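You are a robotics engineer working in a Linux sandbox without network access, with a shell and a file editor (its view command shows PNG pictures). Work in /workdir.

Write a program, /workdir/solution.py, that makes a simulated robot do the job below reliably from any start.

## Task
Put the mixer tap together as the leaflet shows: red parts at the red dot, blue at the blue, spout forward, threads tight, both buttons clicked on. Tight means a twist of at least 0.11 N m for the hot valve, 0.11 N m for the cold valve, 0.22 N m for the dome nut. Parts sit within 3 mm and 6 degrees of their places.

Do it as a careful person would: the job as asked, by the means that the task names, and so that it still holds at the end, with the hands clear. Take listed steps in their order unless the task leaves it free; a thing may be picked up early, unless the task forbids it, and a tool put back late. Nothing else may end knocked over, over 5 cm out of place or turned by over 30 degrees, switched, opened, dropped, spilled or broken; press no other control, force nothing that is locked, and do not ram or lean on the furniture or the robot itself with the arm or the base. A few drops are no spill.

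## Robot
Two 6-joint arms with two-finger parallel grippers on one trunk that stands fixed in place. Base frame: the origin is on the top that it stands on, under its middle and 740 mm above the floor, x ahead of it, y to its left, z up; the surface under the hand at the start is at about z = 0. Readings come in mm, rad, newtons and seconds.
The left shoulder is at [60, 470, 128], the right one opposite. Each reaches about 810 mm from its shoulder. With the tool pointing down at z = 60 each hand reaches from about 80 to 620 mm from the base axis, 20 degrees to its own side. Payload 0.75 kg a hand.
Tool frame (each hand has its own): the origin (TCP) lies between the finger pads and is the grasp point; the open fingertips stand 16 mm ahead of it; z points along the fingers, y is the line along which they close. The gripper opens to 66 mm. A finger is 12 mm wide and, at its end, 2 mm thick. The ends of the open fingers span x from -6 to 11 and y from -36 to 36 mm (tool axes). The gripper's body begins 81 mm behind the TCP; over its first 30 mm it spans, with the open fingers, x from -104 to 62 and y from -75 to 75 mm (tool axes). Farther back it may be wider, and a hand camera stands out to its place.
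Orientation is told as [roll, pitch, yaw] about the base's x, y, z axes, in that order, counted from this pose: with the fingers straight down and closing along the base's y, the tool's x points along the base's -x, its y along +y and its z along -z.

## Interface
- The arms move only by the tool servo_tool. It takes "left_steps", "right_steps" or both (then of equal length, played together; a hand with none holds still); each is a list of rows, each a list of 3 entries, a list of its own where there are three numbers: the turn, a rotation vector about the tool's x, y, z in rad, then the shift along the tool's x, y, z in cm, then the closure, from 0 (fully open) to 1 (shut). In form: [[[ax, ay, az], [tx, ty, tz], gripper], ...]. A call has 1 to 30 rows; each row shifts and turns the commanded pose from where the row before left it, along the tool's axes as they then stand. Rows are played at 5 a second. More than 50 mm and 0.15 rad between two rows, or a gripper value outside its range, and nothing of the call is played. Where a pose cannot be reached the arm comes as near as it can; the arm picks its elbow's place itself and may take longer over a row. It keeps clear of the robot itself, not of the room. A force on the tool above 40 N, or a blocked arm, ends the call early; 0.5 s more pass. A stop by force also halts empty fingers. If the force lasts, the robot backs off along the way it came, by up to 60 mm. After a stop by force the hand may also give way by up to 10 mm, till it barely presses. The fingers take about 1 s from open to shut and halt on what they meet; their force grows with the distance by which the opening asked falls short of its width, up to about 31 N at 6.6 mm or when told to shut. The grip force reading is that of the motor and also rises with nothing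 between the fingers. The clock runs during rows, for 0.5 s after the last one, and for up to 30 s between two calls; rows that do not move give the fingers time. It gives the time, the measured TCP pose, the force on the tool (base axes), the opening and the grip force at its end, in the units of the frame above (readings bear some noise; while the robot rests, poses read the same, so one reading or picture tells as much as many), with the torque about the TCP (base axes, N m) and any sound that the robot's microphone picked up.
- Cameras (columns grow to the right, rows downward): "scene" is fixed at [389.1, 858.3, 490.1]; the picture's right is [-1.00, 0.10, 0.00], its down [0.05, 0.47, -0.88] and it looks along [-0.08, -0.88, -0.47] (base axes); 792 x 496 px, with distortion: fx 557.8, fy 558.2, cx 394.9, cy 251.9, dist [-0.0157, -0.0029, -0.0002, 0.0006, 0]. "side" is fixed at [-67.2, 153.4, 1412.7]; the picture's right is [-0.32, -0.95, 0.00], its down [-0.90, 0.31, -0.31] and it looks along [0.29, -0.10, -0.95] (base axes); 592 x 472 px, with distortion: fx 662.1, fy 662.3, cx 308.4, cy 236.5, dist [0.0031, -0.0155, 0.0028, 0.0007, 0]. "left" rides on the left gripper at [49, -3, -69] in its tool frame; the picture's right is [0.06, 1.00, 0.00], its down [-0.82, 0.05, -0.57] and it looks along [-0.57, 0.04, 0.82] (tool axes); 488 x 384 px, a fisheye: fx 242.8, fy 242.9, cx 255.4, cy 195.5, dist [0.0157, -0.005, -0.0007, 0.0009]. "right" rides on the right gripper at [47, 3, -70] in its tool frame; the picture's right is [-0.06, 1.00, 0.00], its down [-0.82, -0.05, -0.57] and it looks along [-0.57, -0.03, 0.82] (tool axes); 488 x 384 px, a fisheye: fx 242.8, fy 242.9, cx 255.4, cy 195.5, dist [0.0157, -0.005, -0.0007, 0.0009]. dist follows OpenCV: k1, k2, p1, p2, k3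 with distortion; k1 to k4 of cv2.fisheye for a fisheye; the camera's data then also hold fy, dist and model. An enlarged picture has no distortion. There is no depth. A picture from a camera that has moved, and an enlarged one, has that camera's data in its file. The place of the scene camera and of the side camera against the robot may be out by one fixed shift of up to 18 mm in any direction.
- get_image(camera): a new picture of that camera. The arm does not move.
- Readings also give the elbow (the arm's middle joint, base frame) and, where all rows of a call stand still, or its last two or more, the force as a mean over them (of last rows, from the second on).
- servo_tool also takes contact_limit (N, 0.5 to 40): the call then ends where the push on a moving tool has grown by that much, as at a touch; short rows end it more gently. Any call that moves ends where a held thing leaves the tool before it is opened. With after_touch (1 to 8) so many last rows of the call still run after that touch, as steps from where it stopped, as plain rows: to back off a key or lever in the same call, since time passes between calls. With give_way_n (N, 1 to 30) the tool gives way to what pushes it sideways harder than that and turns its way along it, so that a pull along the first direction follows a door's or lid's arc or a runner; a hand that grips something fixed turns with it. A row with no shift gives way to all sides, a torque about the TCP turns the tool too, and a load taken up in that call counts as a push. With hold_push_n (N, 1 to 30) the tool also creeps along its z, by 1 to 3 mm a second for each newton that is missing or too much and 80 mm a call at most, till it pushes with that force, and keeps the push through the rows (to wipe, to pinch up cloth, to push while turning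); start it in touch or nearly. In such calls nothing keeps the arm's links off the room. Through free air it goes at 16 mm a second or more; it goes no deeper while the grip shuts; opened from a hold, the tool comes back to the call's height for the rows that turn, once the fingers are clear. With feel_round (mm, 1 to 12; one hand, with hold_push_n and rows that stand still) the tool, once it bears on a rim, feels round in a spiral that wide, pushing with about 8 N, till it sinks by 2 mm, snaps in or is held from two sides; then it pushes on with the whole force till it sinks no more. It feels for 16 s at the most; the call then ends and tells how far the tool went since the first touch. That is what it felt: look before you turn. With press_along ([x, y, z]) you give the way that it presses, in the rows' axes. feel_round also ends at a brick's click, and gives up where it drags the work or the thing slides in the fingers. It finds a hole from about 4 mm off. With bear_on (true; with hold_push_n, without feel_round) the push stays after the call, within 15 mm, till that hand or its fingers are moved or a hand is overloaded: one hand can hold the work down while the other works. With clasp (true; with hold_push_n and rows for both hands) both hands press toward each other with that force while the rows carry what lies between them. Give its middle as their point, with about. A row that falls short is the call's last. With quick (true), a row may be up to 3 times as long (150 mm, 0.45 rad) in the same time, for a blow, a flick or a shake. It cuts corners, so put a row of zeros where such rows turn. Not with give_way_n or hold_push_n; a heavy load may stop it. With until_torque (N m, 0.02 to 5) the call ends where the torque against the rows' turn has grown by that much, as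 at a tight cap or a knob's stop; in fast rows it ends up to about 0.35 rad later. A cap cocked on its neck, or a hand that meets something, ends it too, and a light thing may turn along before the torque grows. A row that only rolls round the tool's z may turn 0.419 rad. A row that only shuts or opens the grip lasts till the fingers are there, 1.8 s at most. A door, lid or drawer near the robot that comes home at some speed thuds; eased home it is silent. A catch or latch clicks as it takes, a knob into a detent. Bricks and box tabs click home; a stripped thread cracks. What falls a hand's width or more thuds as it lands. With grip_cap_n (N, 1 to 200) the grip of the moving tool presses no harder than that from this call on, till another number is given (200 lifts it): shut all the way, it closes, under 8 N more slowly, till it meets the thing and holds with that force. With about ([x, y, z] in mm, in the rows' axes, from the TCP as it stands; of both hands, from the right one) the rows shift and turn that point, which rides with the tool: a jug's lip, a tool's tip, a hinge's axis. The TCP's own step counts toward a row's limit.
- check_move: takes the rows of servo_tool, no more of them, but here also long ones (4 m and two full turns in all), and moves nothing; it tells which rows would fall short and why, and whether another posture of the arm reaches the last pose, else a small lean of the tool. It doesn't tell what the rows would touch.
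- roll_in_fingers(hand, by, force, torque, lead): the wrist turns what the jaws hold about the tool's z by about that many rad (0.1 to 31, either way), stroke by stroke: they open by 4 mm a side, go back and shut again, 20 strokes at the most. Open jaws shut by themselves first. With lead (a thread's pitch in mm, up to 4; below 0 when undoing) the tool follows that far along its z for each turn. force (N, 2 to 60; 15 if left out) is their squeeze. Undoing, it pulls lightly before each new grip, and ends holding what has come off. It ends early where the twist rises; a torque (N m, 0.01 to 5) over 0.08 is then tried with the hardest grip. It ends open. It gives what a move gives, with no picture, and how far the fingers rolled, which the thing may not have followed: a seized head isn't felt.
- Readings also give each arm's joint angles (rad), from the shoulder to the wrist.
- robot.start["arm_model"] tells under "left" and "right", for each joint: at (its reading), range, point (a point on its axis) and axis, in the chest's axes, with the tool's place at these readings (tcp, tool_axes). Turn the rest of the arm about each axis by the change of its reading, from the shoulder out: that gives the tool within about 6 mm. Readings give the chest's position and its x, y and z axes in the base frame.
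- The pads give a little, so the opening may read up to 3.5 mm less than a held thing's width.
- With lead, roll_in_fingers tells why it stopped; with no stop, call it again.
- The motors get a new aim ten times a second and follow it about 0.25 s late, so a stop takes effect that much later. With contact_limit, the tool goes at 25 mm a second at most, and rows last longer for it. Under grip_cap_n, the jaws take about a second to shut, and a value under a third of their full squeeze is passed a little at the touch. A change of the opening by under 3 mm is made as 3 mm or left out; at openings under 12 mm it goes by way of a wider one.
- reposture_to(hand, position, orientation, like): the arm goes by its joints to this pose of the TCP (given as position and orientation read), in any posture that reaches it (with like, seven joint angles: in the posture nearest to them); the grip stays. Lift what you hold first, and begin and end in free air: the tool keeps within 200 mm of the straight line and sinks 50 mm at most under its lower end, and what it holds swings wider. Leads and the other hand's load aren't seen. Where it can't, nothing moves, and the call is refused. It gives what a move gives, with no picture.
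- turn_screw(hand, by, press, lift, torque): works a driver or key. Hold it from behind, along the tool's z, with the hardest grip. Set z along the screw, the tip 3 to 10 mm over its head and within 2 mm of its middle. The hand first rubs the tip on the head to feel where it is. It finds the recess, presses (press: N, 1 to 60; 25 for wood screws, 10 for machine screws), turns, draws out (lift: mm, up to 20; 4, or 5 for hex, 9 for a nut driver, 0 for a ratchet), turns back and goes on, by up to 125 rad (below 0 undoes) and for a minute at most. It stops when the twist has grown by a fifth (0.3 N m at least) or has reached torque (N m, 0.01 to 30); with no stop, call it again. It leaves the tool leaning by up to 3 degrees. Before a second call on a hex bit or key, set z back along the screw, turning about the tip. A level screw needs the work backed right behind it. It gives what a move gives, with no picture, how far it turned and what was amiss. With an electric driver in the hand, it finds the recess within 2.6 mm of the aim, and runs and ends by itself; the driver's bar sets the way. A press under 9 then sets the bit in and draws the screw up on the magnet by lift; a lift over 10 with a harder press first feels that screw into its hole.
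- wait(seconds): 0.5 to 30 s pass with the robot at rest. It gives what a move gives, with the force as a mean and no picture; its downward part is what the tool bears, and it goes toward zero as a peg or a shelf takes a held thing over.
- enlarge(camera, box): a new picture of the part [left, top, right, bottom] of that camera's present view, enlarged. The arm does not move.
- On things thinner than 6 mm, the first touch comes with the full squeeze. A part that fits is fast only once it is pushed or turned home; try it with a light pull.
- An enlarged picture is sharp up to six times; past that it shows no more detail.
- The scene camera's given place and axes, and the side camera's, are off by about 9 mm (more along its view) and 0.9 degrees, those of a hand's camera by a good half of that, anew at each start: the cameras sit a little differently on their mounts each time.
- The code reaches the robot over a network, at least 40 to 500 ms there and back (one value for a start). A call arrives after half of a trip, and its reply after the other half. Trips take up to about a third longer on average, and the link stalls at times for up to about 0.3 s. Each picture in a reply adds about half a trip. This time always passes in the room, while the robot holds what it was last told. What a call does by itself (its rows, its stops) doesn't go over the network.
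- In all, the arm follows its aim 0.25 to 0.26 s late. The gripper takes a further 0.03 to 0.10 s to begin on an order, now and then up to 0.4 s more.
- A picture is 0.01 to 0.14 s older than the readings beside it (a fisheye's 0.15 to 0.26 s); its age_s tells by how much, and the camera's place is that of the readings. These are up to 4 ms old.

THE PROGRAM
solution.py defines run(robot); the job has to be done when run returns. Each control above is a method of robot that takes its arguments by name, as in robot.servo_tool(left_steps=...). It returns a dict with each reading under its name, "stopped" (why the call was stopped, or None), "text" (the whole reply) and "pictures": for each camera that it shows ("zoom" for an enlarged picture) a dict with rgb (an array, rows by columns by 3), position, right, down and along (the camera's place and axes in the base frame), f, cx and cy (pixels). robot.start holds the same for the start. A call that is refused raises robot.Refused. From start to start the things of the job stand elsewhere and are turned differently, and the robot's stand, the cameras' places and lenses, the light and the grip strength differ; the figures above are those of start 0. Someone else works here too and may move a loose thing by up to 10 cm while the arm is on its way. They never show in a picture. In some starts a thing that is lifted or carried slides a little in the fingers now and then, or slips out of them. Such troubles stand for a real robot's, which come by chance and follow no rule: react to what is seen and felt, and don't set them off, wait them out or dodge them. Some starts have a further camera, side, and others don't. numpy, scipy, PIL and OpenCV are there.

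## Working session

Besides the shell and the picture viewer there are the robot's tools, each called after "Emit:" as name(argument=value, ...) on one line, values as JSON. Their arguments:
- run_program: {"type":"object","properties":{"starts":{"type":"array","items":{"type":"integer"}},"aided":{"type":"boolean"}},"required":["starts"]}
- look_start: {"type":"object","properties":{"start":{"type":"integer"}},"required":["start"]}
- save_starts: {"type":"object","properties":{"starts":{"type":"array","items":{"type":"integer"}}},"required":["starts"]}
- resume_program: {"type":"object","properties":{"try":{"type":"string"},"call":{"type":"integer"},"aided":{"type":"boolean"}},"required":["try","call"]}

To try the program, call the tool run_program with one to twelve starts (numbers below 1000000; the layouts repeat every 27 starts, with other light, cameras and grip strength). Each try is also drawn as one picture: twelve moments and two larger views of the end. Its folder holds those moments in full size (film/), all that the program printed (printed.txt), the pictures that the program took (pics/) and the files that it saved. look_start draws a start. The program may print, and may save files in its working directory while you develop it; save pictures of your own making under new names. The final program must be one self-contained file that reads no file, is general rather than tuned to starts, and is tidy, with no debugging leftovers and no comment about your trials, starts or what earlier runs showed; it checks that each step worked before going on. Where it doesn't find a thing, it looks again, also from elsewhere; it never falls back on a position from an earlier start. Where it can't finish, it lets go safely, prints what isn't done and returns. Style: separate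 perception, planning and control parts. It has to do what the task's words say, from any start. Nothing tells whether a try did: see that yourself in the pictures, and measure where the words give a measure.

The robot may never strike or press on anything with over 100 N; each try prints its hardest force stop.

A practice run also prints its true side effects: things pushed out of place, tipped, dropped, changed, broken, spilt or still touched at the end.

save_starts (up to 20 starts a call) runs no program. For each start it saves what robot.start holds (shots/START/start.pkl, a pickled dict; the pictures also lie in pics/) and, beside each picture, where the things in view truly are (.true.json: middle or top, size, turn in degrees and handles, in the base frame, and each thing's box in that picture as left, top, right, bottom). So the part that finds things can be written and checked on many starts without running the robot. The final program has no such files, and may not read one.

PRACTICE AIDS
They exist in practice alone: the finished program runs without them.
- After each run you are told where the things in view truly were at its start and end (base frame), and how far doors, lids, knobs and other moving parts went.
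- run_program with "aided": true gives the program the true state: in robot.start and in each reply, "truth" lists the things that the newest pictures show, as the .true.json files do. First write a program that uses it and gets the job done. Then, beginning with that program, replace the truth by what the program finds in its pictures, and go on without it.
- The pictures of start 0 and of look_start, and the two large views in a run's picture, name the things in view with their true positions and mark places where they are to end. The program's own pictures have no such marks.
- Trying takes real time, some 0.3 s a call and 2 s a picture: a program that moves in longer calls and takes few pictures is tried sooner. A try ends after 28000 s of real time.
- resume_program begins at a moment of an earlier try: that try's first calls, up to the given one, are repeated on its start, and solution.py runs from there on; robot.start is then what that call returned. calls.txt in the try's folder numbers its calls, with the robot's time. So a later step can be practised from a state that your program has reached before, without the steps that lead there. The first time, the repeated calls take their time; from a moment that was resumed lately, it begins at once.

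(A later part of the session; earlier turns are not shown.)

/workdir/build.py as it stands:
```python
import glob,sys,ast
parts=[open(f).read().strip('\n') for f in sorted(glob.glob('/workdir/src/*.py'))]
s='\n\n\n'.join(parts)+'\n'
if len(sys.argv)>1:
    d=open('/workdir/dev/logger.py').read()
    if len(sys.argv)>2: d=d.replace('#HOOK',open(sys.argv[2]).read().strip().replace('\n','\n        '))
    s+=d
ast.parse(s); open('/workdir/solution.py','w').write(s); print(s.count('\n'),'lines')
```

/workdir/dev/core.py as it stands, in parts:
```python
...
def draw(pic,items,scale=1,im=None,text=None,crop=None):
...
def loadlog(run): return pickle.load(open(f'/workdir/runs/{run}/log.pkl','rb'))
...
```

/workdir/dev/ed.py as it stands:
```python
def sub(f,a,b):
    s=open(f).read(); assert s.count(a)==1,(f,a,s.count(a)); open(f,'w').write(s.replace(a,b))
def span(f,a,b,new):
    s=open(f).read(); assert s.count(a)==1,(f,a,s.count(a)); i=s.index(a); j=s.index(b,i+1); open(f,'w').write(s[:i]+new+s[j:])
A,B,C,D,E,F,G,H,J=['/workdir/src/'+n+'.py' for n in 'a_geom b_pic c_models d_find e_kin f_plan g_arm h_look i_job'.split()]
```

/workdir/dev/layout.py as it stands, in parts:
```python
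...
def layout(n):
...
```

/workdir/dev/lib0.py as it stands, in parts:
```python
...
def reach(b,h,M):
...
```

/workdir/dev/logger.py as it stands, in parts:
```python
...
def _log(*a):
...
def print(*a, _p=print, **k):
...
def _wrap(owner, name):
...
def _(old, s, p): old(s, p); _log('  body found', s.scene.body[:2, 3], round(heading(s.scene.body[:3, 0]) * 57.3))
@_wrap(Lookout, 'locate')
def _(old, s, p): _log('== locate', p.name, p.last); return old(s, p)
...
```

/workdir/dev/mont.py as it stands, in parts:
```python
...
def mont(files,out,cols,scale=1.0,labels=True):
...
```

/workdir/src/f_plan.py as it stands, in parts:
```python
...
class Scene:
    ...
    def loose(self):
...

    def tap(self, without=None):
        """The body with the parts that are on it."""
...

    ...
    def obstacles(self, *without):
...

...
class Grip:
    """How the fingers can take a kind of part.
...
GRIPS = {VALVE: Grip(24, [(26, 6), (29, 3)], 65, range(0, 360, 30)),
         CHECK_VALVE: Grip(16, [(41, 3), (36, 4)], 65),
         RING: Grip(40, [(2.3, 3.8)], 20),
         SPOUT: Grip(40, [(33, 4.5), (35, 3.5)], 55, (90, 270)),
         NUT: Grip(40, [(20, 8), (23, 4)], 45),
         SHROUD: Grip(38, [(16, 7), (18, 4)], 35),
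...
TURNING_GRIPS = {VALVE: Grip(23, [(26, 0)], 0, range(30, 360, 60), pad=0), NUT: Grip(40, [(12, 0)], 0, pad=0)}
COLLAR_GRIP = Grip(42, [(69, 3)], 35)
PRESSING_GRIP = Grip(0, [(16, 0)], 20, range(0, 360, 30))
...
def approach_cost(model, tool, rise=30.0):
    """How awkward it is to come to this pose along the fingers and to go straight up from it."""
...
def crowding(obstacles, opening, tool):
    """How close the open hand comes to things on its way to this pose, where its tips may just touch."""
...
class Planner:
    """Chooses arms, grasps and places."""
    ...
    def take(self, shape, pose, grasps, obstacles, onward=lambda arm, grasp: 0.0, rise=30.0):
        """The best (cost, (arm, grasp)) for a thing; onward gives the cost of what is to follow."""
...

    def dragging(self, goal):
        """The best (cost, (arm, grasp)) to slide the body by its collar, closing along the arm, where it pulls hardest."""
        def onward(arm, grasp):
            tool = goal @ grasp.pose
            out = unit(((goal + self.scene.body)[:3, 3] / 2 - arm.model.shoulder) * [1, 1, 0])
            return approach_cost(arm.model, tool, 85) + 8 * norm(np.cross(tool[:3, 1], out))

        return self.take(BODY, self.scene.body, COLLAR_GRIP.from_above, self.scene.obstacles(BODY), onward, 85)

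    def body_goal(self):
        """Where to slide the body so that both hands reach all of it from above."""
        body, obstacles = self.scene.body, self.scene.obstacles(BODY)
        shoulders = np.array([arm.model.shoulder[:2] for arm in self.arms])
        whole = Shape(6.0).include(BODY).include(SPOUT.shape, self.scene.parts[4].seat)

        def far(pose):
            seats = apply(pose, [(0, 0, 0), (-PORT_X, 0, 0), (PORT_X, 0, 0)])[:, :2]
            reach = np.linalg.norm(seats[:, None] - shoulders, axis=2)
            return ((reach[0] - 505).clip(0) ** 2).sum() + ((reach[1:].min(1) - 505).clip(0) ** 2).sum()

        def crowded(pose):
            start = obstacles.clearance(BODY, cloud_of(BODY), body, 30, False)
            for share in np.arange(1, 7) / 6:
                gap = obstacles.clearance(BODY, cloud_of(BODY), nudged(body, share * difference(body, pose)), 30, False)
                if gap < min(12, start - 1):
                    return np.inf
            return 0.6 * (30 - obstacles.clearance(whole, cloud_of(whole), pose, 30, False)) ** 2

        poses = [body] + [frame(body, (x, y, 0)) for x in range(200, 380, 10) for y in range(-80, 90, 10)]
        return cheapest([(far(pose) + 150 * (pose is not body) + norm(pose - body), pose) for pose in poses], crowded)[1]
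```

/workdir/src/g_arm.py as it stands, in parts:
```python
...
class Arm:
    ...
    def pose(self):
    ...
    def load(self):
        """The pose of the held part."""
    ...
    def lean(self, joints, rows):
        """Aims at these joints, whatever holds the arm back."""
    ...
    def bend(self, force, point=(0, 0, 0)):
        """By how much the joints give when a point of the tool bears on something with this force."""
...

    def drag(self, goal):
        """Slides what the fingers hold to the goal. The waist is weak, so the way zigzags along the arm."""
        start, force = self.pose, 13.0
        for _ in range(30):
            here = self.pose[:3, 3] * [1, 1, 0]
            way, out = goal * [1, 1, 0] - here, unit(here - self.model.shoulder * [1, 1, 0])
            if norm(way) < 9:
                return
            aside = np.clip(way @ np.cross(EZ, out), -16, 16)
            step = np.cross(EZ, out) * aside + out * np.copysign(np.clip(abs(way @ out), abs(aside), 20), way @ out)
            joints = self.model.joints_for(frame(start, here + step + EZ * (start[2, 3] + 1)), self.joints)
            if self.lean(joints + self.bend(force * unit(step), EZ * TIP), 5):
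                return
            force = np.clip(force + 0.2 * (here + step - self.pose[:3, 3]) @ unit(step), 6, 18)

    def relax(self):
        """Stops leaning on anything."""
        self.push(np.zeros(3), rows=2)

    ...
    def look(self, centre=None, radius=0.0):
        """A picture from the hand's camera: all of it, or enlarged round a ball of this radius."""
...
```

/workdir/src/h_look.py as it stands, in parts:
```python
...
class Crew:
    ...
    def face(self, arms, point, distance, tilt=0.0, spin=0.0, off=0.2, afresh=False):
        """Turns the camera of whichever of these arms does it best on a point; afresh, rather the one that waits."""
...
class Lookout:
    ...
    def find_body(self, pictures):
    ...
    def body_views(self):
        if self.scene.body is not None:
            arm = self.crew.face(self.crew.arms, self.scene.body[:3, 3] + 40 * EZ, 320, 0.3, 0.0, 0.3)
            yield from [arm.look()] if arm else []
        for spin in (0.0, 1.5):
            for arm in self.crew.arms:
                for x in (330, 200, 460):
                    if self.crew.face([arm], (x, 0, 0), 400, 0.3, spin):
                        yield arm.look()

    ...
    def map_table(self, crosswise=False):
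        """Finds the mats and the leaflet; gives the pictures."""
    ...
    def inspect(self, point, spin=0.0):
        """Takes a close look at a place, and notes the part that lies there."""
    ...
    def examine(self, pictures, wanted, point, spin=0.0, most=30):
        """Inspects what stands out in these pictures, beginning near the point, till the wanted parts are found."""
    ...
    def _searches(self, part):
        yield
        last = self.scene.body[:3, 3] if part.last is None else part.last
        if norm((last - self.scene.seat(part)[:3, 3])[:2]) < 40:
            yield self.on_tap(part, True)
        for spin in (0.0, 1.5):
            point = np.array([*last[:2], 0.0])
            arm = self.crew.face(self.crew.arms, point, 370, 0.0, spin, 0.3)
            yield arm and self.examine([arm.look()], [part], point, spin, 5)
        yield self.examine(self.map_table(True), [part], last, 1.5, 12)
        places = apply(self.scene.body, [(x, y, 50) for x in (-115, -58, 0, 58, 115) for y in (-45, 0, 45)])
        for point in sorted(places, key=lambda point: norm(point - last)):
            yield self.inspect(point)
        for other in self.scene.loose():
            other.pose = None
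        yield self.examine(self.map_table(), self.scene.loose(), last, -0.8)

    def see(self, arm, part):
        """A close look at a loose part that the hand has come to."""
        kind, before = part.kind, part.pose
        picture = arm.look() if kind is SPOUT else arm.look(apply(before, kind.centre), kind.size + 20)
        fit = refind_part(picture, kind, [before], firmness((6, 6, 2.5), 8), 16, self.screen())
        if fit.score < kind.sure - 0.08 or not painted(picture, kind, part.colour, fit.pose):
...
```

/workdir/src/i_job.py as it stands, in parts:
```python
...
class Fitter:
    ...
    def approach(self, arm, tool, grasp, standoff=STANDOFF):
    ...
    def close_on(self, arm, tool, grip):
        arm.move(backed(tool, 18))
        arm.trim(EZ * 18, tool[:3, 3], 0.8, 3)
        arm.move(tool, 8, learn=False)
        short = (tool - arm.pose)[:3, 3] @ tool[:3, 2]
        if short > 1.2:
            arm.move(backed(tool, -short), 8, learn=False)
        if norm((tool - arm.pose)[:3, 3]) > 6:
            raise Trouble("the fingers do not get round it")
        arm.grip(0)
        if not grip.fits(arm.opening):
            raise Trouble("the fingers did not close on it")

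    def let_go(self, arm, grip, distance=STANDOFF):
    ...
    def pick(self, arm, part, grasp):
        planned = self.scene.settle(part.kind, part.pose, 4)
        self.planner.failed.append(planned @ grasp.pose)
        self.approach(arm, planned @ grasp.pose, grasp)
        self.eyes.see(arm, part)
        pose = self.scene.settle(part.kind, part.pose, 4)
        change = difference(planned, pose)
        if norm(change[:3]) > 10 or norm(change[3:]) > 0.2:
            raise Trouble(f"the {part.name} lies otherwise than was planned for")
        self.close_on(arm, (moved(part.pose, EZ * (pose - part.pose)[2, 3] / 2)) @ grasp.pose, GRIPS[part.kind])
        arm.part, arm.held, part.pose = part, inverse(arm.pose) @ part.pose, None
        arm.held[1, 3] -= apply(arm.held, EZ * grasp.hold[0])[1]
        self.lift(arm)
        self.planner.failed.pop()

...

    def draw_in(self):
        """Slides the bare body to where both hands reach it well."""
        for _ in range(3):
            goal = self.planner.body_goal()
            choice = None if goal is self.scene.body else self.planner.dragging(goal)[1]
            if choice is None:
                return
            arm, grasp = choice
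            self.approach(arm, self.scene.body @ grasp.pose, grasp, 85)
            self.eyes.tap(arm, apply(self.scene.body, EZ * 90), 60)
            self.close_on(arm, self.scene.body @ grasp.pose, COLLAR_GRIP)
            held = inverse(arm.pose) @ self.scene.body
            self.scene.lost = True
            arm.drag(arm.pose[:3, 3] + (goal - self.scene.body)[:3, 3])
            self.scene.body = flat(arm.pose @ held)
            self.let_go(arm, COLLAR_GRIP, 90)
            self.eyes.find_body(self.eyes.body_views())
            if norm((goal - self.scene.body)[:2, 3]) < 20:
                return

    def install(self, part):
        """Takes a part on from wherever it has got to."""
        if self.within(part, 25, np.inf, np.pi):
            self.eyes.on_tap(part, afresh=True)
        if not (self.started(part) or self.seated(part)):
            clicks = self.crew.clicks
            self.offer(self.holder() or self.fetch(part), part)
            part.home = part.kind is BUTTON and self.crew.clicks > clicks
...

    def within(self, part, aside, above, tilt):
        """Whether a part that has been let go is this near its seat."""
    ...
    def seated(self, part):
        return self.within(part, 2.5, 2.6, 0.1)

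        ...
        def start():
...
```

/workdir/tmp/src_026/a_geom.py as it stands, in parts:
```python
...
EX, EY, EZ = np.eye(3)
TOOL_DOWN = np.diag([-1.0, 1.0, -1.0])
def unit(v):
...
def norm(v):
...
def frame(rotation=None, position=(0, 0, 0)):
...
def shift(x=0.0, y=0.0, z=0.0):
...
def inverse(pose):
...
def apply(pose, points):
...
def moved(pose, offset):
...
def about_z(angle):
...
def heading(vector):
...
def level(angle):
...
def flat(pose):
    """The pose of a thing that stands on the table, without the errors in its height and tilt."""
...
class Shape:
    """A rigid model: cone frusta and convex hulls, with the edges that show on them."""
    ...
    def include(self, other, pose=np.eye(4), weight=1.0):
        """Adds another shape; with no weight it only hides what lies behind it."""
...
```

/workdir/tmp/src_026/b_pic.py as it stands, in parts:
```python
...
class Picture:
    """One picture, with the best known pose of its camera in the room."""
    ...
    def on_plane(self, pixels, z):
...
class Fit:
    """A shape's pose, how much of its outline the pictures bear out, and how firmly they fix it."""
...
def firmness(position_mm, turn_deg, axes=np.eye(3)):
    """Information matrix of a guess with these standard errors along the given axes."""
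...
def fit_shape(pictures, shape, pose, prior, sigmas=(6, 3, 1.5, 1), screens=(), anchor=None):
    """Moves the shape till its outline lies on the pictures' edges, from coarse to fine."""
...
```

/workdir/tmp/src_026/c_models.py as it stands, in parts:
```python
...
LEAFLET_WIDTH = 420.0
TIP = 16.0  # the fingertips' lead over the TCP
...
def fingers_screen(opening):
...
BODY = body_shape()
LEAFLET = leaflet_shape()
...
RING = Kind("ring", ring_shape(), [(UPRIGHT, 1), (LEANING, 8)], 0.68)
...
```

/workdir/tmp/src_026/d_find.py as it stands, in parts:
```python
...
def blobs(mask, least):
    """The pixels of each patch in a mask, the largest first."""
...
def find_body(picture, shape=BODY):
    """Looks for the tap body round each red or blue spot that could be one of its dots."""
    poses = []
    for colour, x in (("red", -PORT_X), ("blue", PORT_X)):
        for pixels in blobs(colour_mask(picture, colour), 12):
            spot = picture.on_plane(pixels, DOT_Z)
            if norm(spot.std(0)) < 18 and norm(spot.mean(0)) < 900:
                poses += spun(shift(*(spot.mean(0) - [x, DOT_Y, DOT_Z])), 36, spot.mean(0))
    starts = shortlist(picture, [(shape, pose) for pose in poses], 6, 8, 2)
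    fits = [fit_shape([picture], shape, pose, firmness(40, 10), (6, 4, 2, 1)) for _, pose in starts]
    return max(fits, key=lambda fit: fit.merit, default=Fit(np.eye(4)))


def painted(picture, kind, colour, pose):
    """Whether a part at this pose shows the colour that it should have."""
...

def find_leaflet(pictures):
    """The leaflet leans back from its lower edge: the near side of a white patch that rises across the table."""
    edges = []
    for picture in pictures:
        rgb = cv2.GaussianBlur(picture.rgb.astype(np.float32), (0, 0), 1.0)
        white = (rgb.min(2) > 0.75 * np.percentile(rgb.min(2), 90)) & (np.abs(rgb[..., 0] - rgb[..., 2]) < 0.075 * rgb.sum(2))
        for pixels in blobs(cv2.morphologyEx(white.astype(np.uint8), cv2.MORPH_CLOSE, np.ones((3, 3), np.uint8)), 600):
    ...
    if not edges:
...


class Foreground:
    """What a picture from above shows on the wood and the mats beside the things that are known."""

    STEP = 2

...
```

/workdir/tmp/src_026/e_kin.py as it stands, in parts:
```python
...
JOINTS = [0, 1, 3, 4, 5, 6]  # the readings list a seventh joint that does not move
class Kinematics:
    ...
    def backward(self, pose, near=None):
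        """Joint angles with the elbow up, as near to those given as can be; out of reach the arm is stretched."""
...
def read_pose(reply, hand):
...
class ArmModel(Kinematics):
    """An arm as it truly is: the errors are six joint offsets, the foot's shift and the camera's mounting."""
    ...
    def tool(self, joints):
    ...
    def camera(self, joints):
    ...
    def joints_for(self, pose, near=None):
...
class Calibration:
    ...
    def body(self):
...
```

View /workdir/tmp/m.jpg

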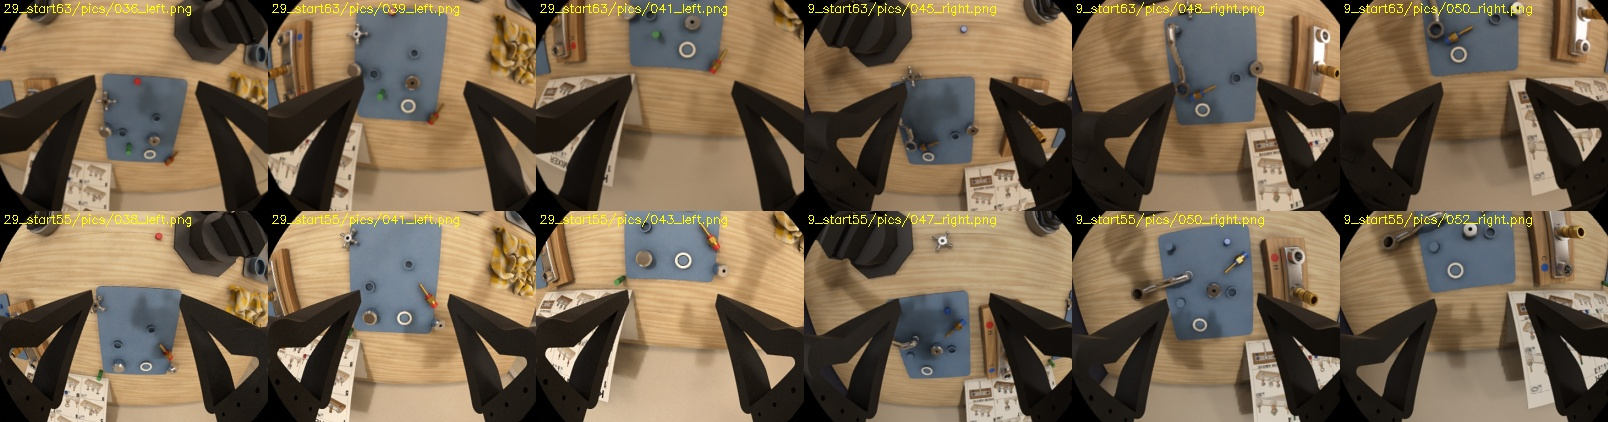

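```bash
cd /workdir; sed -n 60,217p src/b_pic.py; cat src/e_kin.py | sed -n 1,95p
```

```text
            self._tones[blur] = cv2.transform(cv2.GaussianBlur(self.rgb.astype(np.float32), (0, 0), blur), TONES)
        return self._tones[blur]

    def directions(self, shrink):
        if shrink not in self._directions:
            small = cv2.resize(self.tones(0.7), None, fx=1 / shrink, fy=1 / shrink, interpolation=cv2.INTER_AREA)
            self._directions[shrink] = direction_maps(small)
        return self._directions[shrink]

    def scale(self, point):
        """Pixels a millimetre at this point."""
        return self.focal[0] / norm(point - self.pose[:3, 3])


def sample(image, pixels):
    grid = np.ascontiguousarray(pixels, np.float32)
    return cv2.remap(image, grid, None, cv2.INTER_LINEAR, borderMode=cv2.BORDER_REPLICATE)


class Contour:
    """The samples of a shape's outline that one picture shows, and the edges found across them."""

    def __init__(self, picture, shape, pose, screens=(), most=None):
        self.picture = picture
        self.to_camera = inverse(picture.pose)
        local = self.to_camera @ pose
        eye = inverse(local)[:3, 3]
        points, tangents, lifted, weights = shape.outline(eye)
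        seen = apply(local, points)
        keep = np.flatnonzero((weights > 0) & (seen[:, 2] > 10) & picture.contains(picture.project(seen)))
        if most and len(keep) > most:
            keep = keep[np.linspace(0, len(keep) - 1, most).astype(int)]
        keep = keep[~shape.hides(lifted[keep], eye)]
        for screen in filter(None, (picture.screen, *screens)):
            keep = keep[~screen.hides(apply(pose, lifted[keep]), picture.pose[:3, 3])]
        seen, tangents = seen[keep], tangents[keep] @ local[:3, :3].T
        self.index, self.points = keep, points[keep]
        self.pixels = picture.project(seen)
        self.planes = unit(np.cross(seen, tangents))
        run = picture.project(seen + 0.1 * tangents) - self.pixels
        self.tangents = unit(run)
        self.normals = self.tangents[:, ::-1] * [1, -1]
        self.gain = 10 * ((picture.project(seen + 0.1 * self.planes) - self.pixels) * self.normals).sum(1)
        lengths = np.minimum(10 * np.linalg.norm(run, axis=1) / (np.abs(self.gain) + 1e-9), 1)
        cell = 1.2 * picture.scale(pose[:3, 3])  # samples that fall together count once
        cells = (self.pixels // cell).astype(int) @ [1, 331] % 8191
        self.weights = weights[keep] * lengths / np.maximum(np.bincount(cells, lengths)[cells] / 1.6, 1)

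    def search(self, reach, blur):
        """Finds the edges within reach pixels of each sample."""
        step = max(0.5, 0.6 * blur)
        count = int(reach / step) + 2
        offsets = np.arange(-count, count + 1) * step
        line = self.pixels[:, None] + offsets[None, :, None] * self.normals[:, None]
        tones = self.picture.tones(blur)
        lanes = [sample(tones, line + k * (1 + blur) * self.tangents[:, None]) for k in (-1, 0, 1)]
        profile = sum(lanes) / 3
        rise = np.linalg.norm(profile[:, 2:] - profile[:, :-2], axis=2) / (2 * step)
        sideways = np.linalg.norm(lanes[2] - lanes[0], axis=2)[:, 1:-1] / (2 + 2 * blur)
        before, peak, after = rise[:, :-2], rise[:, 1:-1], rise[:, 2:]
        contrast = (peak - 1.2 * sideways[:, 1:-1]).clip(0) * (blur + 0.7) * 2.5 / (profile[:, 2:-2, 0] + DARK)
        self.strength = ((peak > before) & (peak >= after)) * contrast ** 2 / (contrast ** 2 + 0.1 ** 2)
        self.offsets = offsets[2:-2] + step * 0.5 * (before - after) / np.minimum(before + after - 2 * peak, -1e-9)
        return self

    def misfit(self, pose):
        """How far each sample has gone along its normal at this pose, and the rates of that."""
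        room = apply(pose, self.points)
        scale = self.gain[:, None] * self.planes
        gone = (scale * apply(self.to_camera, room)).sum(1)
        pull = scale @ self.to_camera[:3, :3]
        return gone, np.hstack([pull, np.cross(room - pose[:3, 3], pull)])

    def match(self, gone, sigma):
        """The likeliest edge for each sample, and the trust in it."""
        errors = self.offsets - gone[:, None]
        likely = self.strength * np.exp(-0.5 * np.minimum((errors / sigma) ** 2, 50))
        best = likely.argmax(1)[:, None]
        return np.take_along_axis(errors, best, 1)[:, 0], np.take_along_axis(likely, best, 1)[:, 0]


class Fit:
    """A shape's pose, how much of its outline the pictures bear out, and how firmly they fix it."""

    def __init__(self, pose, score=0.0, support=0.0, information=None):
        self.pose, self.score, self.support = pose, score, support
        self.information = np.zeros((6, 6)) if information is None else information
        self.merit = score * support


def firmness(position_mm, turn_deg, axes=np.eye(3)):
    """Information matrix of a guess with these standard errors along the given axes."""
    both = np.kron(np.eye(2), axes[:3, :3])
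    return both / np.r_[np.broadcast_to(position_mm, 3), np.radians(np.broadcast_to(turn_deg, 3))] ** 2 @ both.T


def fit_shape(pictures, shape, pose, prior, sigmas=(6, 3, 1.5, 1), screens=(), anchor=None):
    """Moves the shape till its outline lies on the pictures' edges, from coarse to fine."""
    anchor = pose if anchor is None else anchor
    for sigma in sigmas:
        contours = [Contour(picture, shape, pose, screens) for picture in pictures]
        contours = [c.search(2.5 * sigma + 1, 0.7 if sigma < 2.5 else 1.2 if sigma < 5 else 2.0)
                    for c in contours if len(c.points) > 5]
        if not contours:
            return Fit(pose)
        for _ in range(4):
            information, pull, support, total = np.zeros((6, 6)), np.zeros(6), 0.0, 1e-9
            for contour in contours:
                gone, rates = contour.misfit(pose)
                errors, trust = contour.match(gone, sigma)
                weighted = rates.T * (trust * contour.weights / (2 * sigma) ** 2)
                information += weighted @ rates
                pull += weighted @ errors
                support += trust @ contour.weights
                total += contour.weights.sum()
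            pose = nudged(pose, np.linalg.solve(information + prior, pull + prior @ difference(pose, anchor)))
    return Fit(pose, float(support / total), float(support), information)


DIRECTIONS = 8


def direction_maps(tones):
    """For each of eight edge directions, how strongly such an edge shows near each pixel."""
    gx, gy = cv2.Sobel(tones, cv2.CV_32F, 1, 0, scale=0.125), cv2.Sobel(tones, cv2.CV_32F, 0, 1, scale=0.125)
    add = np.ones((1, 3), np.float32)
    xx, yy, xy = (cv2.transform(product, add) for product in (gx * gx, gy * gy, gx * gy))
    energy = np.hypot(xx - yy, 2 * xy) + 1e-9
    strength = energy / (energy + (0.035 * (tones[..., 0] + DARK)) ** 2)
    maps = []
    for angle in np.arange(DIRECTIONS) * 2 * np.pi / DIRECTIONS:
        agreement = 0.5 + ((xx - yy) * np.float32(np.cos(angle)) + 2 * xy * np.float32(np.sin(angle))) / (2 * energy)
        agreement *= agreement
        agreement *= agreement
        maps.append(cv2.GaussianBlur(strength * agreement * agreement, (0, 0), 0.8))
    maps = np.array(maps)
    return maps - 0.7 * maps.mean(0)


def slide(maps, pixels, normals, weights, reach, most=150):
    """Scores of a set of edge samples for every shift within reach."""
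    pick = np.linspace(0, len(pixels) - 1, min(most, len(pixels))).astype(int)
    bins = np.round(np.arctan2(normals[pick, 1], normals[pick, 0]) * DIRECTIONS / np.pi).astype(int) % DIRECTIONS
    size = 2 * reach + 1
    scores = np.zeros((size, size), np.float32)
    for k, (x, y), weight in zip(bins, np.round(pixels[pick]).astype(int) - reach, weights[pick].astype(np.float32)):
        left, top = max(-x, 0), max(-y, 0)
        window = maps[k, y + top:max(y + size, 0), x + left:max(x + size, 0)]
        scores[top:top + window.shape[0], left:left + window.shape[1]] += weight * window
    return scores / (weights[pick].sum() + 1e-9)


def peaks(scores, count, apart):
    """The highest separate maxima of a map, as (value, [x, y])."""
    tops = cv2.dilate(scores, np.ones((2 * apart + 1, 2 * apart + 1), np.uint8))
    rows, columns = np.nonzero((scores >= tops) & (scores > 0))
    order = np.argsort(-scores[rows, columns])[:count]
    return [(float(scores[rows[k], columns[k]]), np.array([columns[k], rows[k]], float)) for k in order]
# ======================================================================================
# Planning: kinematics
# ======================================================================================

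JOINTS = [0, 1, 3, 4, 5, 6]  # the readings list a seventh joint that does not move


class Kinematics:
    """One arm as its readings describe it: waist, shoulder, elbow and a ball wrist."""

    def __init__(self, start, hand):
        model = start["arm_model"][hand]
        points, at = np.array(model["point"], float), np.array(model["at"])
        self.limits = np.array(model["range"])[JOINTS]
        self.shoulder = points[1] + np.round(start["chest position"])
        self.signs = np.where([True, False, False, True, False, True], np.sign(model["axis"][0][2]), 1.0)
        self.upper, self.fore = norm(points[3] - points[1]), norm(points[5] - points[3])
        self.hand = norm(model["tcp"] - points[5])
        self.crook = np.arctan2((points[3] - points[1]) @ level(at[0] * self.signs[0]), points[3, 2] - points[1, 2]) - at[1]

    def chain(self, joints):
        """Elbow, wrist, tool pose and the six joint axes."""
        waist, shoulder, elbow, roll, pitch, twist = joints * self.signs
        plane = about_z(waist)
        elbow_at = self.shoulder + self.upper * plane @ about_y(shoulder + self.crook)[:, 2]
        forearm = plane @ about_y(shoulder + elbow) @ about_z(roll)
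        wrist_at = elbow_at + self.fore * forearm[:, 2]
        tool = forearm @ about_y(pitch) @ about_z(twist)
        axes = np.array([EZ, plane[:, 1], plane[:, 1], forearm[:, 2], forearm[:, 1], tool[:, 2]])
        return elbow_at, wrist_at, frame(tool, wrist_at + self.hand * tool[:, 2]), axes * self.signs[:, None]

    def forward(self, joints):
        return self.chain(joints)[2]

    def jacobian(self, joints):
        elbow, wrist, tool, axes = self.chain(joints)
        pivots = np.array([self.shoulder, self.shoulder, elbow, wrist, wrist, wrist])
        return np.vstack([np.cross(axes, tool[:3, 3] - pivots).T, axes.T])

    def sag(self, joints):
        """By how much (rad) the arm's weight bends each joint."""
        elbow, wrist, tool, axes = self.chain(joints)
        hand = tool[:3, 3] - wrist
        levers = [0 * EZ, 31 * (elbow - self.shoulder) + 28 * (wrist - self.shoulder), 27 * (wrist - elbow),
                  33 * hand, 15 * hand, 0 * EZ]
        return (np.cross(levers, -EZ) * axes).sum(1) * 1e-6

    def backward(self, pose, near=None):
        """Joint angles with the elbow up, as near to those given as can be; out of reach the arm is stretched."""
        reach = pose[:3, 3] - self.hand * pose[:3, 2] - self.shoulder
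        waist, span = heading(reach), norm(reach)
        bend = np.arccos(np.clip((span ** 2 - self.upper ** 2 - self.fore ** 2) / (2 * self.upper * self.fore), -1, 1))
        rise = np.arctan2(np.hypot(reach[0], reach[1]), reach[2])
        rise -= np.arctan2(self.fore * np.sin(bend), self.upper + self.fore * np.cos(bend))
        wrist = (about_z(waist) @ about_y(rise + bend)).T @ pose[:3, :3]
        pitch = np.arctan2(np.hypot(wrist[0, 2], wrist[1, 2]), wrist[2, 2])
        roll, twist = np.arctan2(wrist[1, 2], wrist[0, 2]), np.arctan2(wrist[2, 1], -wrist[2, 0])
        joints = np.array([waist, rise - self.crook, bend + self.crook, roll, pitch, twist]) * self.signs
        if near is None:
            return joints
        other = joints * [1, 1, 1, 1, -1, 1] + [0, 0, 0, np.pi, 0, np.pi]
        return min((near + wrap(option - near) for option in (joints, other)), key=lambda option: norm(option - near))


def read_pose(reply, hand):
    return frame(Rotation.from_euler("xyz", reply[hand + "_orientation"]).as_matrix() @ TOOL_DOWN,
                 reply[hand + "_position"])


class ArmModel(Kinematics):
    """An arm as it truly is: the errors are six joint offsets, the foot's shift and the camera's mounting."""

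    SPREAD = np.array([0.012, 0.012, 0.015, 0.04, 0.04, 0.04, 5, 5, 5, 6, 6, 6, 0.012, 0.012, 0.012])

    def __init__(self, start, hand):
        super().__init__(start, hand)
        self.lens = Picture(start["pictures"][hand])
        self.told_mount = inverse(read_pose(start, hand)) @ self.lens.told
        self.errors = np.zeros(15)

    def tool(self, joints):
        return moved(self.forward(joints + self.errors[:6]), self.errors[6:9])

    def mount(self):
        return nudged(self.told_mount, self.errors[9:])

    def camera(self, joints):
        return self.tool(joints) @ self.mount()

    def joints_for(self, pose, near=None):
        near = None if near is None else near + self.errors[:6]
        return self.backward(moved(pose, -self.errors[6:9]), near) - self.errors[:6]

    def wrist_for(self, pose):
        """The last joint's angle at this pose, counted the way that tightens a screw."""
```

```bash
cd /workdir; cat > dev/replay.py <<'E'
"""pictures of a dev run with the poses that the program gave them"""
from core import *
import json
def pictures(run,first=0,last=10**9):
    d=loadlog(run); start=pickle.load(open('/workdir/shots/0/start.pkl','rb'))
    out=[]; models={}
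    for h,e in zip(('left','right'),d['errors']):
        m=ArmModel(start,h); m.errors=e; models[h]=m
    for f in sorted(glob.glob(f'/workdir/runs/{run}/pics/*.png')):
        n,h=os.path.basename(f)[:-4].split('_'); n=int(n)
        if not first<=n<=last or h not in models: continue
        data=json.load(open(f[:-4]+'.json')); data['rgb']=cv2.imread(f)[:,:,::-1]; p=Picture(data); m=models[h]
        best=min(d['calls'],key=lambda c:norm(read_pose(c[2],h)@m.told_mount-p.told)); r=best[2]
        q=m.backward(read_pose(r,h),np.array(r[h+'_joint angles'])[JOINTS])
        p.pose=m.camera(q); p.screen=Shape().include(fingers_screen(r[h+'_width']),m.tool(q),0); p.n=n; p.hand=h; out.append(p)
    return out
def overviews(run):
    z=min(int(os.path.basename(f)[:3]) for f in glob.glob(f'/workdir/runs/{run}/pics/[0-9][0-9][0-9]_zoom.png'))
    return pictures(run,z-30,z)[-6:]
E
cat > tmp/l1.py <<'E'
import sys; sys.path.insert(0,'/workdir/dev')
from replay import *
ims=[]
for run in sorted(os.listdir('runs')):
    if run[:3] not in('025','026','028','029') or not os.path.exists(f'runs/{run}/log.pkl'): continue
    P=overviews(run); f=find_leaflet(P); print(run,[p.n for p in P],f'{f.score:.2f} {f.support:.0f}',f.pose[:3,3],round(heading(f.pose[:3,0])*57.3,1),flush=True)
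    if f.score<0.55: ims+=[draw(p,[(LEAFLET,f.pose)]) for p in P]
mont(ims,'tmp/m.jpg',6,0.55)
E
python tmp/l1.py; grep -h -o '"name": "leaflet[^}]*' shots/*/pics/*.true.json | sed 's/.*"centre": \(\[[^]]*\]\).*"yaw": \([-0-9.]*\).*/\1 \2/' | sort | uniq | head -30
```

```text
025_start10 [37, 40, 42, 46, 49, 51] 0.89 342 [566.94 -49.67   0.49] 0.7
025_start19 [37, 40, 42, 46, 49, 51] 0.87 367 [569.68  58.6   -0.76] -0.7
025_start2 [35, 38, 40, 44, 47, 49] 0.83 308 [526.37  25.14  -0.64] 0.5
026_start27 [37, 40, 42, 46, 49, 51] 0.85 324 [570.48 -33.3   -0.13] -0.2
026_start29 [36, 39, 41, 45, 48, 50] 0.83 294 [526.57  24.92  -0.23] 0.6
026_start31 [42, 45, 47, 51, 54, 56] 0.78 311 [566.23 -20.14  -0.57] 1.2
026_start32 [37, 40, 42, 46, 49, 51] 0.85 302 [566.5  -59.69   0.54] 0.8
026_start37 [37, 40, 42, 46, 49, 51] 0.89 339 [565.54 -49.61   0.73] 1.0
026_start42 [38, 41, 43, 47, 50, 52] 0.88 319 [570.2  -35.33  -0.43] -0.2
028_start30 [37, 40, 42, 46, 49, 51] 0.84 340 [572.8  -36.58  -0.45] 1.2
028_start33 [37, 40, 42, 46, 49, 51] 0.93 310 [562.27  76.49   0.28] 1.7
028_start44 [37, 40, 42, 46, 49, 51] 0.92 397 [561.5  -35.65   0.05] -0.2
028_start52 [41, 44, 46, 50, 53, 55] 0.84 359 [568.68  -0.06  -0.61] 0.9
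028_start54 [36, 39, 41, 45, 48, 50] 0.87 306 [569.59 -33.52   0.24] -0.2
028_start59 [37, 40, 42, 46, 49, 51] 0.84 319 [566.83 -60.3    0.77] 0.9
029_start55 [38, 41, 43, 47, 50, 52] 0.86 359 [566.63 -25.54  -0.03] 0.3
029_start61 [37, 40, 42, 46, 49, 51] 0.89 327 [566.3   42.41   0.02] 0.9
029_start62 [37, 40, 42, 46, 49, 51] 0.91 302 [571.65  79.18   0.26] 1.0
029_start63 [36, 39, 41, 45, 48, 50] 0.21 57 [414.76 423.98   0.03] -0.7
029_start65 [37, 40, 42, 46, 49, 51] 0.90 347 [543.99  47.09   0.21] 0.7
029_start66 [38, 41, 43, 47, 50, 52] 0.88 372 [575.97 -36.32   0.08] 0.3
[657.0, -36.0, 133.0] -90.0
```

```bash
cd /workdir; cat > tmp/e1.py <<'E'
import sys; sys.path.insert(0,'/workdir/dev')
from ed import *
span(D,'''    edges = []
    for picture in pictures:
        rgb''','\n\n\nclass Foreground','''    poses = []
    for picture in pictures:
        rgb = cv2.GaussianBlur(picture.rgb.astype(np.float32), (0, 0), 1.0)
        white = (rgb.min(2) > 0.75 * np.percentile(rgb.min(2), 90)) & (np.abs(rgb[..., 0] - rgb[..., 2]) < 0.075 * rgb.sum(2))
        for pixels in blobs(cv2.morphologyEx(white.astype(np.uint8), cv2.MORPH_CLOSE, np.ones((3, 3), np.uint8)), 600):
            points = picture.on_plane(pixels, 0.0)
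            near, far = np.percentile(points[:, 0], [2, 90])
            if 420 < near < 660 and far > near + 100:
                left, right = np.percentile(points[points[:, 0] < near + 12, 1], [99.5, 0.5])
                poses += [shift(near, left - LEAFLET_WIDTH / 2), shift(near, right + LEAFLET_WIDTH / 2)]
    fits = [fit_shape(pictures, LEAFLET, pose, firmness((15, 25, 1), (0.2, 0.2, 3)), (10, 6, 3, 2)) for pose in poses]
    return max(fits, key=lambda fit: fit.merit, default=Fit(np.eye(4)))''')
E
python tmp/e1.py; time python tmp/l1.py
```

```text
025_start10 [37, 40, 42, 46, 49, 51] 0.89 343 [566.95 -49.67   0.48] 0.7
025_start19 [37, 40, 42, 46, 49, 51] 0.87 367 [569.68  58.61  -0.76] -0.7
025_start2 [35, 38, 40, 44, 47, 49] 0.83 308 [526.38  25.14  -0.64] 0.5
026_start27 [37, 40, 42, 46, 49, 51] 0.85 325 [570.5  -33.29  -0.14] -0.2
026_start29 [36, 39, 41, 45, 48, 50] 0.83 293 [526.45  25.03  -0.14] 0.6
026_start31 [42, 45, 47, 51, 54, 56] 0.79 318 [569.33 -19.74  -0.02] -0.0
026_start32 [37, 40, 42, 46, 49, 51] 0.85 302 [566.52 -59.68   0.54] 0.8
026_start37 [37, 40, 42, 46, 49, 51] 0.89 339 [565.49 -49.62   0.76] 1.0
026_start42 [38, 41, 43, 47, 50, 52] 0.88 319 [570.23 -35.33  -0.44] -0.2
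028_start30 [37, 40, 42, 46, 49, 51] 0.84 340 [572.82 -36.59  -0.46] 1.2
028_start33 [37, 40, 42, 46, 49, 51] 0.93 310 [562.27  76.49   0.28] 1.7
028_start44 [37, 40, 42, 46, 49, 51] 0.92 397 [561.5  -35.66   0.05] -0.2
028_start52 [41, 44, 46, 50, 53, 55] 0.84 358 [568.71  -0.07  -0.62] 0.9
028_start54 [36, 39, 41, 45, 48, 50] 0.87 306 [569.58 -33.52   0.25] -0.2
028_start59 [37, 40, 42, 46, 49, 51] 0.84 319 [566.84 -60.36   0.75] 0.9
029_start55 [38, 41, 43, 47, 50, 52] 0.86 360 [566.68 -25.55  -0.03] 0.3
029_start61 [37, 40, 42, 46, 49, 51] 0.89 327 [566.35  42.42   0.  ] 0.9
029_start62 [37, 40, 42, 46, 49, 51] 0.91 302 [571.69  79.16   0.24] 1.0
029_start63 [36, 39, 41, 45, 48, 50] 0.17 69 [425.41   3.37   0.1 ] -1.2
029_start65 [37, 40, 42, 46, 49, 51] 0.90 347 [543.99  47.1    0.21] 0.7
029_start66 [38, 41, 43, 47, 50, 52] 0.88 372 [575.98 -36.33   0.08] 0.3
real	0m15.891s
user	0m15.593s
sys	0m0.186s
```

```bash
cd /workdir; cat > tmp/e1.py <<'E'
import sys; sys.path.insert(0,'/workdir/dev')
from ed import *
span(D,'''def find_leaflet''','\n\n\nclass Foreground','''def find_leaflet(pictures):
    """The leaflet stands across the far side of the table and faces the robot."""
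    prior = firmness((15, 25, 1), (0.2, 0.2, 3))
    fits = [fit_shape(pictures, LEAFLET, shift(x, y), prior, (10, 6, 3, 2))
            for x in range(480, 661, 20) for y in range(-140, 141, 35)]
    return max(fits, key=lambda fit: fit.merit)''')
E
python tmp/e1.py; time python tmp/l1.py
```

```text
025_start10 [37, 40, 42, 46, 49, 51] 0.90 343 [566.96 -49.7    0.48] 0.7
025_start19 [37, 40, 42, 46, 49, 51] 0.87 367 [569.65  58.61  -0.74] -0.7
025_start2 [35, 38, 40, 44, 47, 49] 0.83 308 [526.31  25.16  -0.6 ] 0.5
026_start27 [37, 40, 42, 46, 49, 51] 0.85 325 [570.35 -33.28  -0.09] -0.2
026_start29 [36, 39, 41, 45, 48, 50] 0.83 294 [526.48  25.03  -0.15] 0.6
026_start31 [42, 45, 47, 51, 54, 56] 0.80 318 [569.41 -19.72   0.09] -0.1
026_start32 [37, 40, 42, 46, 49, 51] 0.85 302 [566.52 -59.67   0.53] 0.8
026_start37 [37, 40, 42, 46, 49, 51] 0.89 339 [565.36 -49.64   0.85] 0.9
026_start42 [38, 41, 43, 47, 50, 52] 0.88 319 [570.23 -35.3   -0.44] -0.2
028_start30 [37, 40, 42, 46, 49, 51] 0.84 341 [572.94 -36.59  -0.49] 1.2
028_start33 [37, 40, 42, 46, 49, 51] 0.93 314 [562.44  76.44   0.14] 1.8
028_start44 [37, 40, 42, 46, 49, 51] 0.92 398 [561.62 -35.7   -0.02] -0.2
028_start52 [41, 44, 46, 50, 53, 55] 0.84 359 [568.65  -0.07  -0.57] 0.9
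028_start54 [36, 39, 41, 45, 48, 50] 0.86 305 [569.61 -33.49   0.23] -0.2
028_start59 [37, 40, 42, 46, 49, 51] 0.85 319 [566.73 -60.31   0.81] 0.9
029_start55 [38, 41, 43, 47, 50, 52] 0.86 360 [566.54 -25.55  -0.01] 0.3
029_start61 [37, 40, 42, 46, 49, 51] 0.89 327 [566.38  42.4   -0.02] 0.9
029_start62 [37, 40, 42, 46, 49, 51] 0.91 303 [571.51  79.19   0.32] 1.0
029_start63 [36, 39, 41, 45, 48, 50] 0.83 335 [563.15 -21.1   -1.13] 1.5
029_start65 [37, 40, 42, 46, 49, 51] 0.90 347 [543.9   47.12   0.24] 0.7
029_start66 [38, 41, 43, 47, 50, 52] 0.88 372 [576.02 -36.33   0.06] 0.3Traceback (most recent call last):
  File "/workdir/tmp/l1.py", line 8, in <module>
    mont(ims,'tmp/m.jpg',6,0.55)
    ~~~~^^^^^^^^^^^^^^^^^^^^^^^^
  File "/workdir/dev/mont.py", line 10, in mont
    h=max(i.shape[0] for i in ims); w=max(i.shape[1] for i in ims)
ValueError: max() iterable argument is empty

real	0m51.458s
user	0m51.282s
sys	0m0.160s
```

```bash
cd /workdir; cat > tmp/e1.py <<'E'
import sys; sys.path.insert(0,'/workdir/dev')
from ed import *
sub(F,'COLLAR_GRIP = Grip(42, [(69, 3)], 35)','BAR_GRIP = Grip(50, [(52, 4)], 35, (0, 180))')
span(F,'    def dragging(self, goal):','    def body_goal','''    def dragging(self, goal):
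        """The best (cost, (arm, grasp)) to slide the body by the flat sides of its bar."""
        return self.take(BODY, self.scene.body, BAR_GRIP.from_above, self.scene.obstacles(BODY),
                         lambda arm, grasp: approach_cost(arm.model, goal @ grasp.pose, 85), 85)

''')
sub(F,'''            reach = np.linalg.norm(seats[:, None] - shoulders, axis=2)
            return ((reach[0] - 505).clip(0) ** 2).sum() + ((reach[1:].min(1) - 505).clip(0) ** 2).sum()
''','''            beyond = (np.linalg.norm(seats[:, None] - shoulders, axis=2) - 505).clip(0)
            return 5 * (beyond.min(1) ** 2).sum() + beyond[0].max() ** 2
''')
sub(F,'''for x in range(200, 380, 10) for y in range(-80, 90, 10)]''','''for x in range(200, 380, 10) for y in range(-100, 101, 10)]''')
span(J,'    def draw_in(self):','    def install','''    def draw_in(self):
        """Slides the bare body to where both hands reach it well."""
        for _ in range(4):
            goal = self.planner.body_goal()
            _, choice = self.planner.dragging(goal)
            if choice is None or norm((goal - self.scene.body)[:3, 3]) < 20:
                return
            arm, grasp = choice
            self.approach(arm, self.scene.body @ grasp.pose, grasp, 85)
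            self.eyes.tap(arm, apply(self.scene.body, EZ * 90), 60)
            self.close_on(arm, self.scene.body @ grasp.pose, BAR_GRIP)
            held = inverse(arm.pose) @ self.scene.body
            self.scene.lost = True
            arm.drag((goal - self.scene.body)[:3, 3])
            self.scene.body = flat(arm.pose @ held)
            self.let_go(arm, BAR_GRIP, 100)
            self.eyes.find_body(self.eyes.body_views())

''')
span(G,'    def drag(self, goal):','    def relax','''    def drag(self, by):
        """Slides what the fingers hold over the table. The waist is weak, so the way zigzags along the arm."""
        start, force, by = self.pose, 13.0, by * [1, 1, 0]
        for _ in range(30):
            gone = (self.pose - start)[:3, 3] * [1, 1, 0]
            if norm(by - gone) < 9:
                return
            way = unit(by) * min(gone @ unit(by) + 25, norm(by)) - gone
            out = unit((self.pose[:3, 3] - self.model.shoulder) * [1, 1, 0])
            aside = np.clip(way @ np.cross(EZ, out), -16, 16)
            step = np.cross(EZ, out) * aside + out * np.copysign(np.clip(abs(way @ out), abs(aside), 20), way @ out)
            goal = moved(start, gone + step + EZ)
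            if self.lean(self.model.joints_for(goal, self.joints) + self.bend(force * unit(step), EZ * TIP), 5):
                return
            force = np.clip(force + 0.2 * (goal - self.pose)[:3, 3] @ unit(step), 6, 18)

''')
sub(J,'        if short > 1.2:\n','        if 1.2 < short < 8:\n')
sub(J,'''        self.close_on(arm, (moved(part.pose, EZ * (pose - part.pose)[2, 3] / 2)) @ grasp.pose, GRIPS[part.kind])
''','''        pose, obstacles = moved(part.pose, (pose - part.pose)[:3, 3] / 2), self.scene.obstacles(part)
        tool = pose @ grasp.pose
        as_planned = frame(planned @ grasp.pose, tool[:3, 3])
        if crowding(obstacles, grasp.opening, tool) > crowding(obstacles, grasp.opening, as_planned) + 1:
            tool = as_planned
        self.close_on(arm, tool, GRIPS[part.kind])
''')
sub(J,'''        return self.within(part, 2.5, 2.6, 0.1)''','''        return self.within(part, 2.5, 4.0 if part.kind is RING else 2.6, 0.1)''')
span(H,'''        for spin in (0.0, 1.5):
            point = np.array([*last''','''        for other in self.scene.loose():''','''        places = apply(self.scene.body, [(x, y, 50) for x in (-115, -58, 0, 58, 115) for y in (-45, 0, 45)])
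        places = sorted(places, key=lambda point: norm(point - last))
        for spin in (0.0, 1.5):
            point = np.array([*last[:2], 0.0])
            arm = self.crew.face(self.crew.arms, point, 370, 0.0, spin, 0.3)
            yield arm and self.examine([arm.look()], [part], point, spin, 5)
            while places and norm((places[0] - last)[:2]) < 90:
                yield self.inspect(places.pop(0))
        yield self.examine(self.map_table(True), [part], last, 1.5, 12)
        for point in places:
            yield self.inspect(point)
''')
E
python tmp/e1.py; sed -n 1,75p src/a_geom.py; cat > tmp/p4.py <<'E'
import sys; sys.path.insert(0,'/workdir/dev')
from layout import *
sc,arms=layout(0)
for r in range(490,560,8): print(r,[round(approach_cost(arms[0].model,frame(about_z(-1)@TOOL_DOWN,arms[0].model.shoulder*[1,1,0]+r*level(-1)+EZ*z),55),2) for z in (102,154)],end='; ')
print()
for n in range(27):
    sc,arms=layout(n); P=Planner(sc,arms); s=f'{n} {sc.body[:2,3].round()}'
    for k in range(4):
        g=P.body_goal(); c,o=P.dragging(g)
        if o is None or norm((g-sc.body)[:3,3])<20: break
        s+=f' -{o[0].hand[0]}-> {g[:2,3]}'; sc.body=g
    print(s,[round(norm((g[:3,3]-a.model.shoulder)[:2])) for a in arms],flush=True)
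E
python tmp/p4.py
```

```text
from functools import cached_property, lru_cache
from itertools import chain

import cv2
import numpy as np
from scipy.spatial import ConvexHull
from scipy.spatial.transform import Rotation

cv2.setNumThreads(1)

# ======================================================================================
# Geometry
# ======================================================================================

EX, EY, EZ = np.eye(3)
TOOL_DOWN = np.diag([-1.0, 1.0, -1.0])


def unit(v):
    v = np.asarray(v, float)
    return v / (np.linalg.norm(v, axis=-1, keepdims=True) + 1e-12)


def norm(v):
    return float(np.linalg.norm(v))


def wrap(angle, period=2 * np.pi):
    return (angle + period / 2) % period - period / 2


def rot(vector):
    return cv2.Rodrigues(np.array(vector, float))[0]


def rotvec(matrix):
    return Rotation.from_matrix(matrix[:3, :3]).as_rotvec()


def frame(rotation=None, position=(0, 0, 0)):
    pose = np.eye(4)
    if rotation is not None:
        pose[:3, :3] = rotation[:3, :3]
    pose[:3, 3] = position
    return pose


def shift(x=0.0, y=0.0, z=0.0):
    return frame(None, (x, y, z))


def turn(vector):
    return frame(rot(vector))


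def inverse(pose):
    return frame(pose[:3, :3].T, -pose[:3, :3].T @ pose[:3, 3])


def apply(pose, points):
    return np.asarray(points, float) @ pose[:3, :3].T + pose[:3, 3]


def moved(pose, offset):
    return frame(pose, pose[:3, 3] + offset)


def about_y(angle):
    c, s = np.cos(angle), np.sin(angle)
    return np.array([[c, 0, s], [0, 1, 0], [-s, 0, c]])


def about_z(angle):
    c, s = np.cos(angle), np.sin(angle)
    return np.array([[c, -s, 0], [s, c, 0], [0, 0, 1]])
490 [np.float64(0.0), np.float64(0.0)]; 498 [np.float64(0.0), np.float64(0.0)]; 506 [np.float64(0.0), np.float64(0.0)]; 514 [np.float64(0.0), np.float64(0.49)]; 522 [np.float64(0.0), np.float64(1.09)]; 530 [np.float64(0.0), np.float64(1.89)]; 538 [np.float64(0.41), inf]; 546 [np.float64(1.02), inf]; 554 [np.float64(1.84), inf]; 
0 [351. -45.] -r-> [220. -20.] [515, 478]
1 [ 397. -119.] -r-> [230.  20.] [481, 519]
2 [274.  25.] -r-> [230.  10.] [490, 509]
3 [368. -19.] -l-> [240.   0.] [503, 503]
4 [371.   7.] -l-> [220.  20.] [478, 515]
5 [316. -67.] -r-> [220. -30.] [525, 468]
6 [361.  76.] -l-> [220.  10.] [487, 506]
7 [430.  64.] -l-> [210.  30.] [465, 522]
8 [397.  85.] -l-> [200.  20.] [471, 510]
9 [359. -39.] -r-> [220. -20.] [515, 478]
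10 [351.  -3.] -l-> [220. -20.] [515, 478]
11 [323. -25.] -r-> [250.   0.] [507, 507]
12 [424. -34.] -r-> [210. -40.] -r-> [210. -10.] [503, 484]
13 [333.   0.] -r-> [240. -10.] [507, 507]
14 [254.  26.] -r-> [200.  20.] [471, 510]
15 [299. -29.] -r-> [240.   0.] [503, 503]
16 [316.  -2.] -l-> [230. -10.] [509, 490]
17 [339.  -8.] -r-> [220.  20.] [478, 515]
18 [379.  88.] -l-> [270.  30.] [488, 542]
19 [331.  43.] -l-> [230.  10.] [490, 509]
20 [311.   5.] -l-> [220. -30.] [525, 468]
21 [338.  56.] -l-> [240.  10.] [494, 513]
22 [341. -45.] -r-> [240.   0.] [503, 503]
23 [418. -43.] -r-> [240.   0.] [503, 503]
24 [358. -53.] -r-> [230.  20.] [481, 519]
25 [422.  -8.] -r-> [230. -30.] -r-> [200. -10.] [500, 481]
26 [315. -72.] -r-> [240.  10.] [494, 513]
```

```bash
cd /workdir; python - <<'E'
import sys; sys.path.insert(0,'/workdir/dev')
from ed import *
sub('/workdir/dev/logger.py',"@_wrap(Lookout, 'locate')","""@_wrap(Lookout, 'map_table')
def _(old, s, *a):
    r = old(s, *a); _log('  furniture', len(s.scene.furniture), [p[:2, 3] for p in s.scene.furniture.values()]); return r
@_wrap(Lookout, 'locate')""")
E
python build.py dev
```

```text
2486 lines
```

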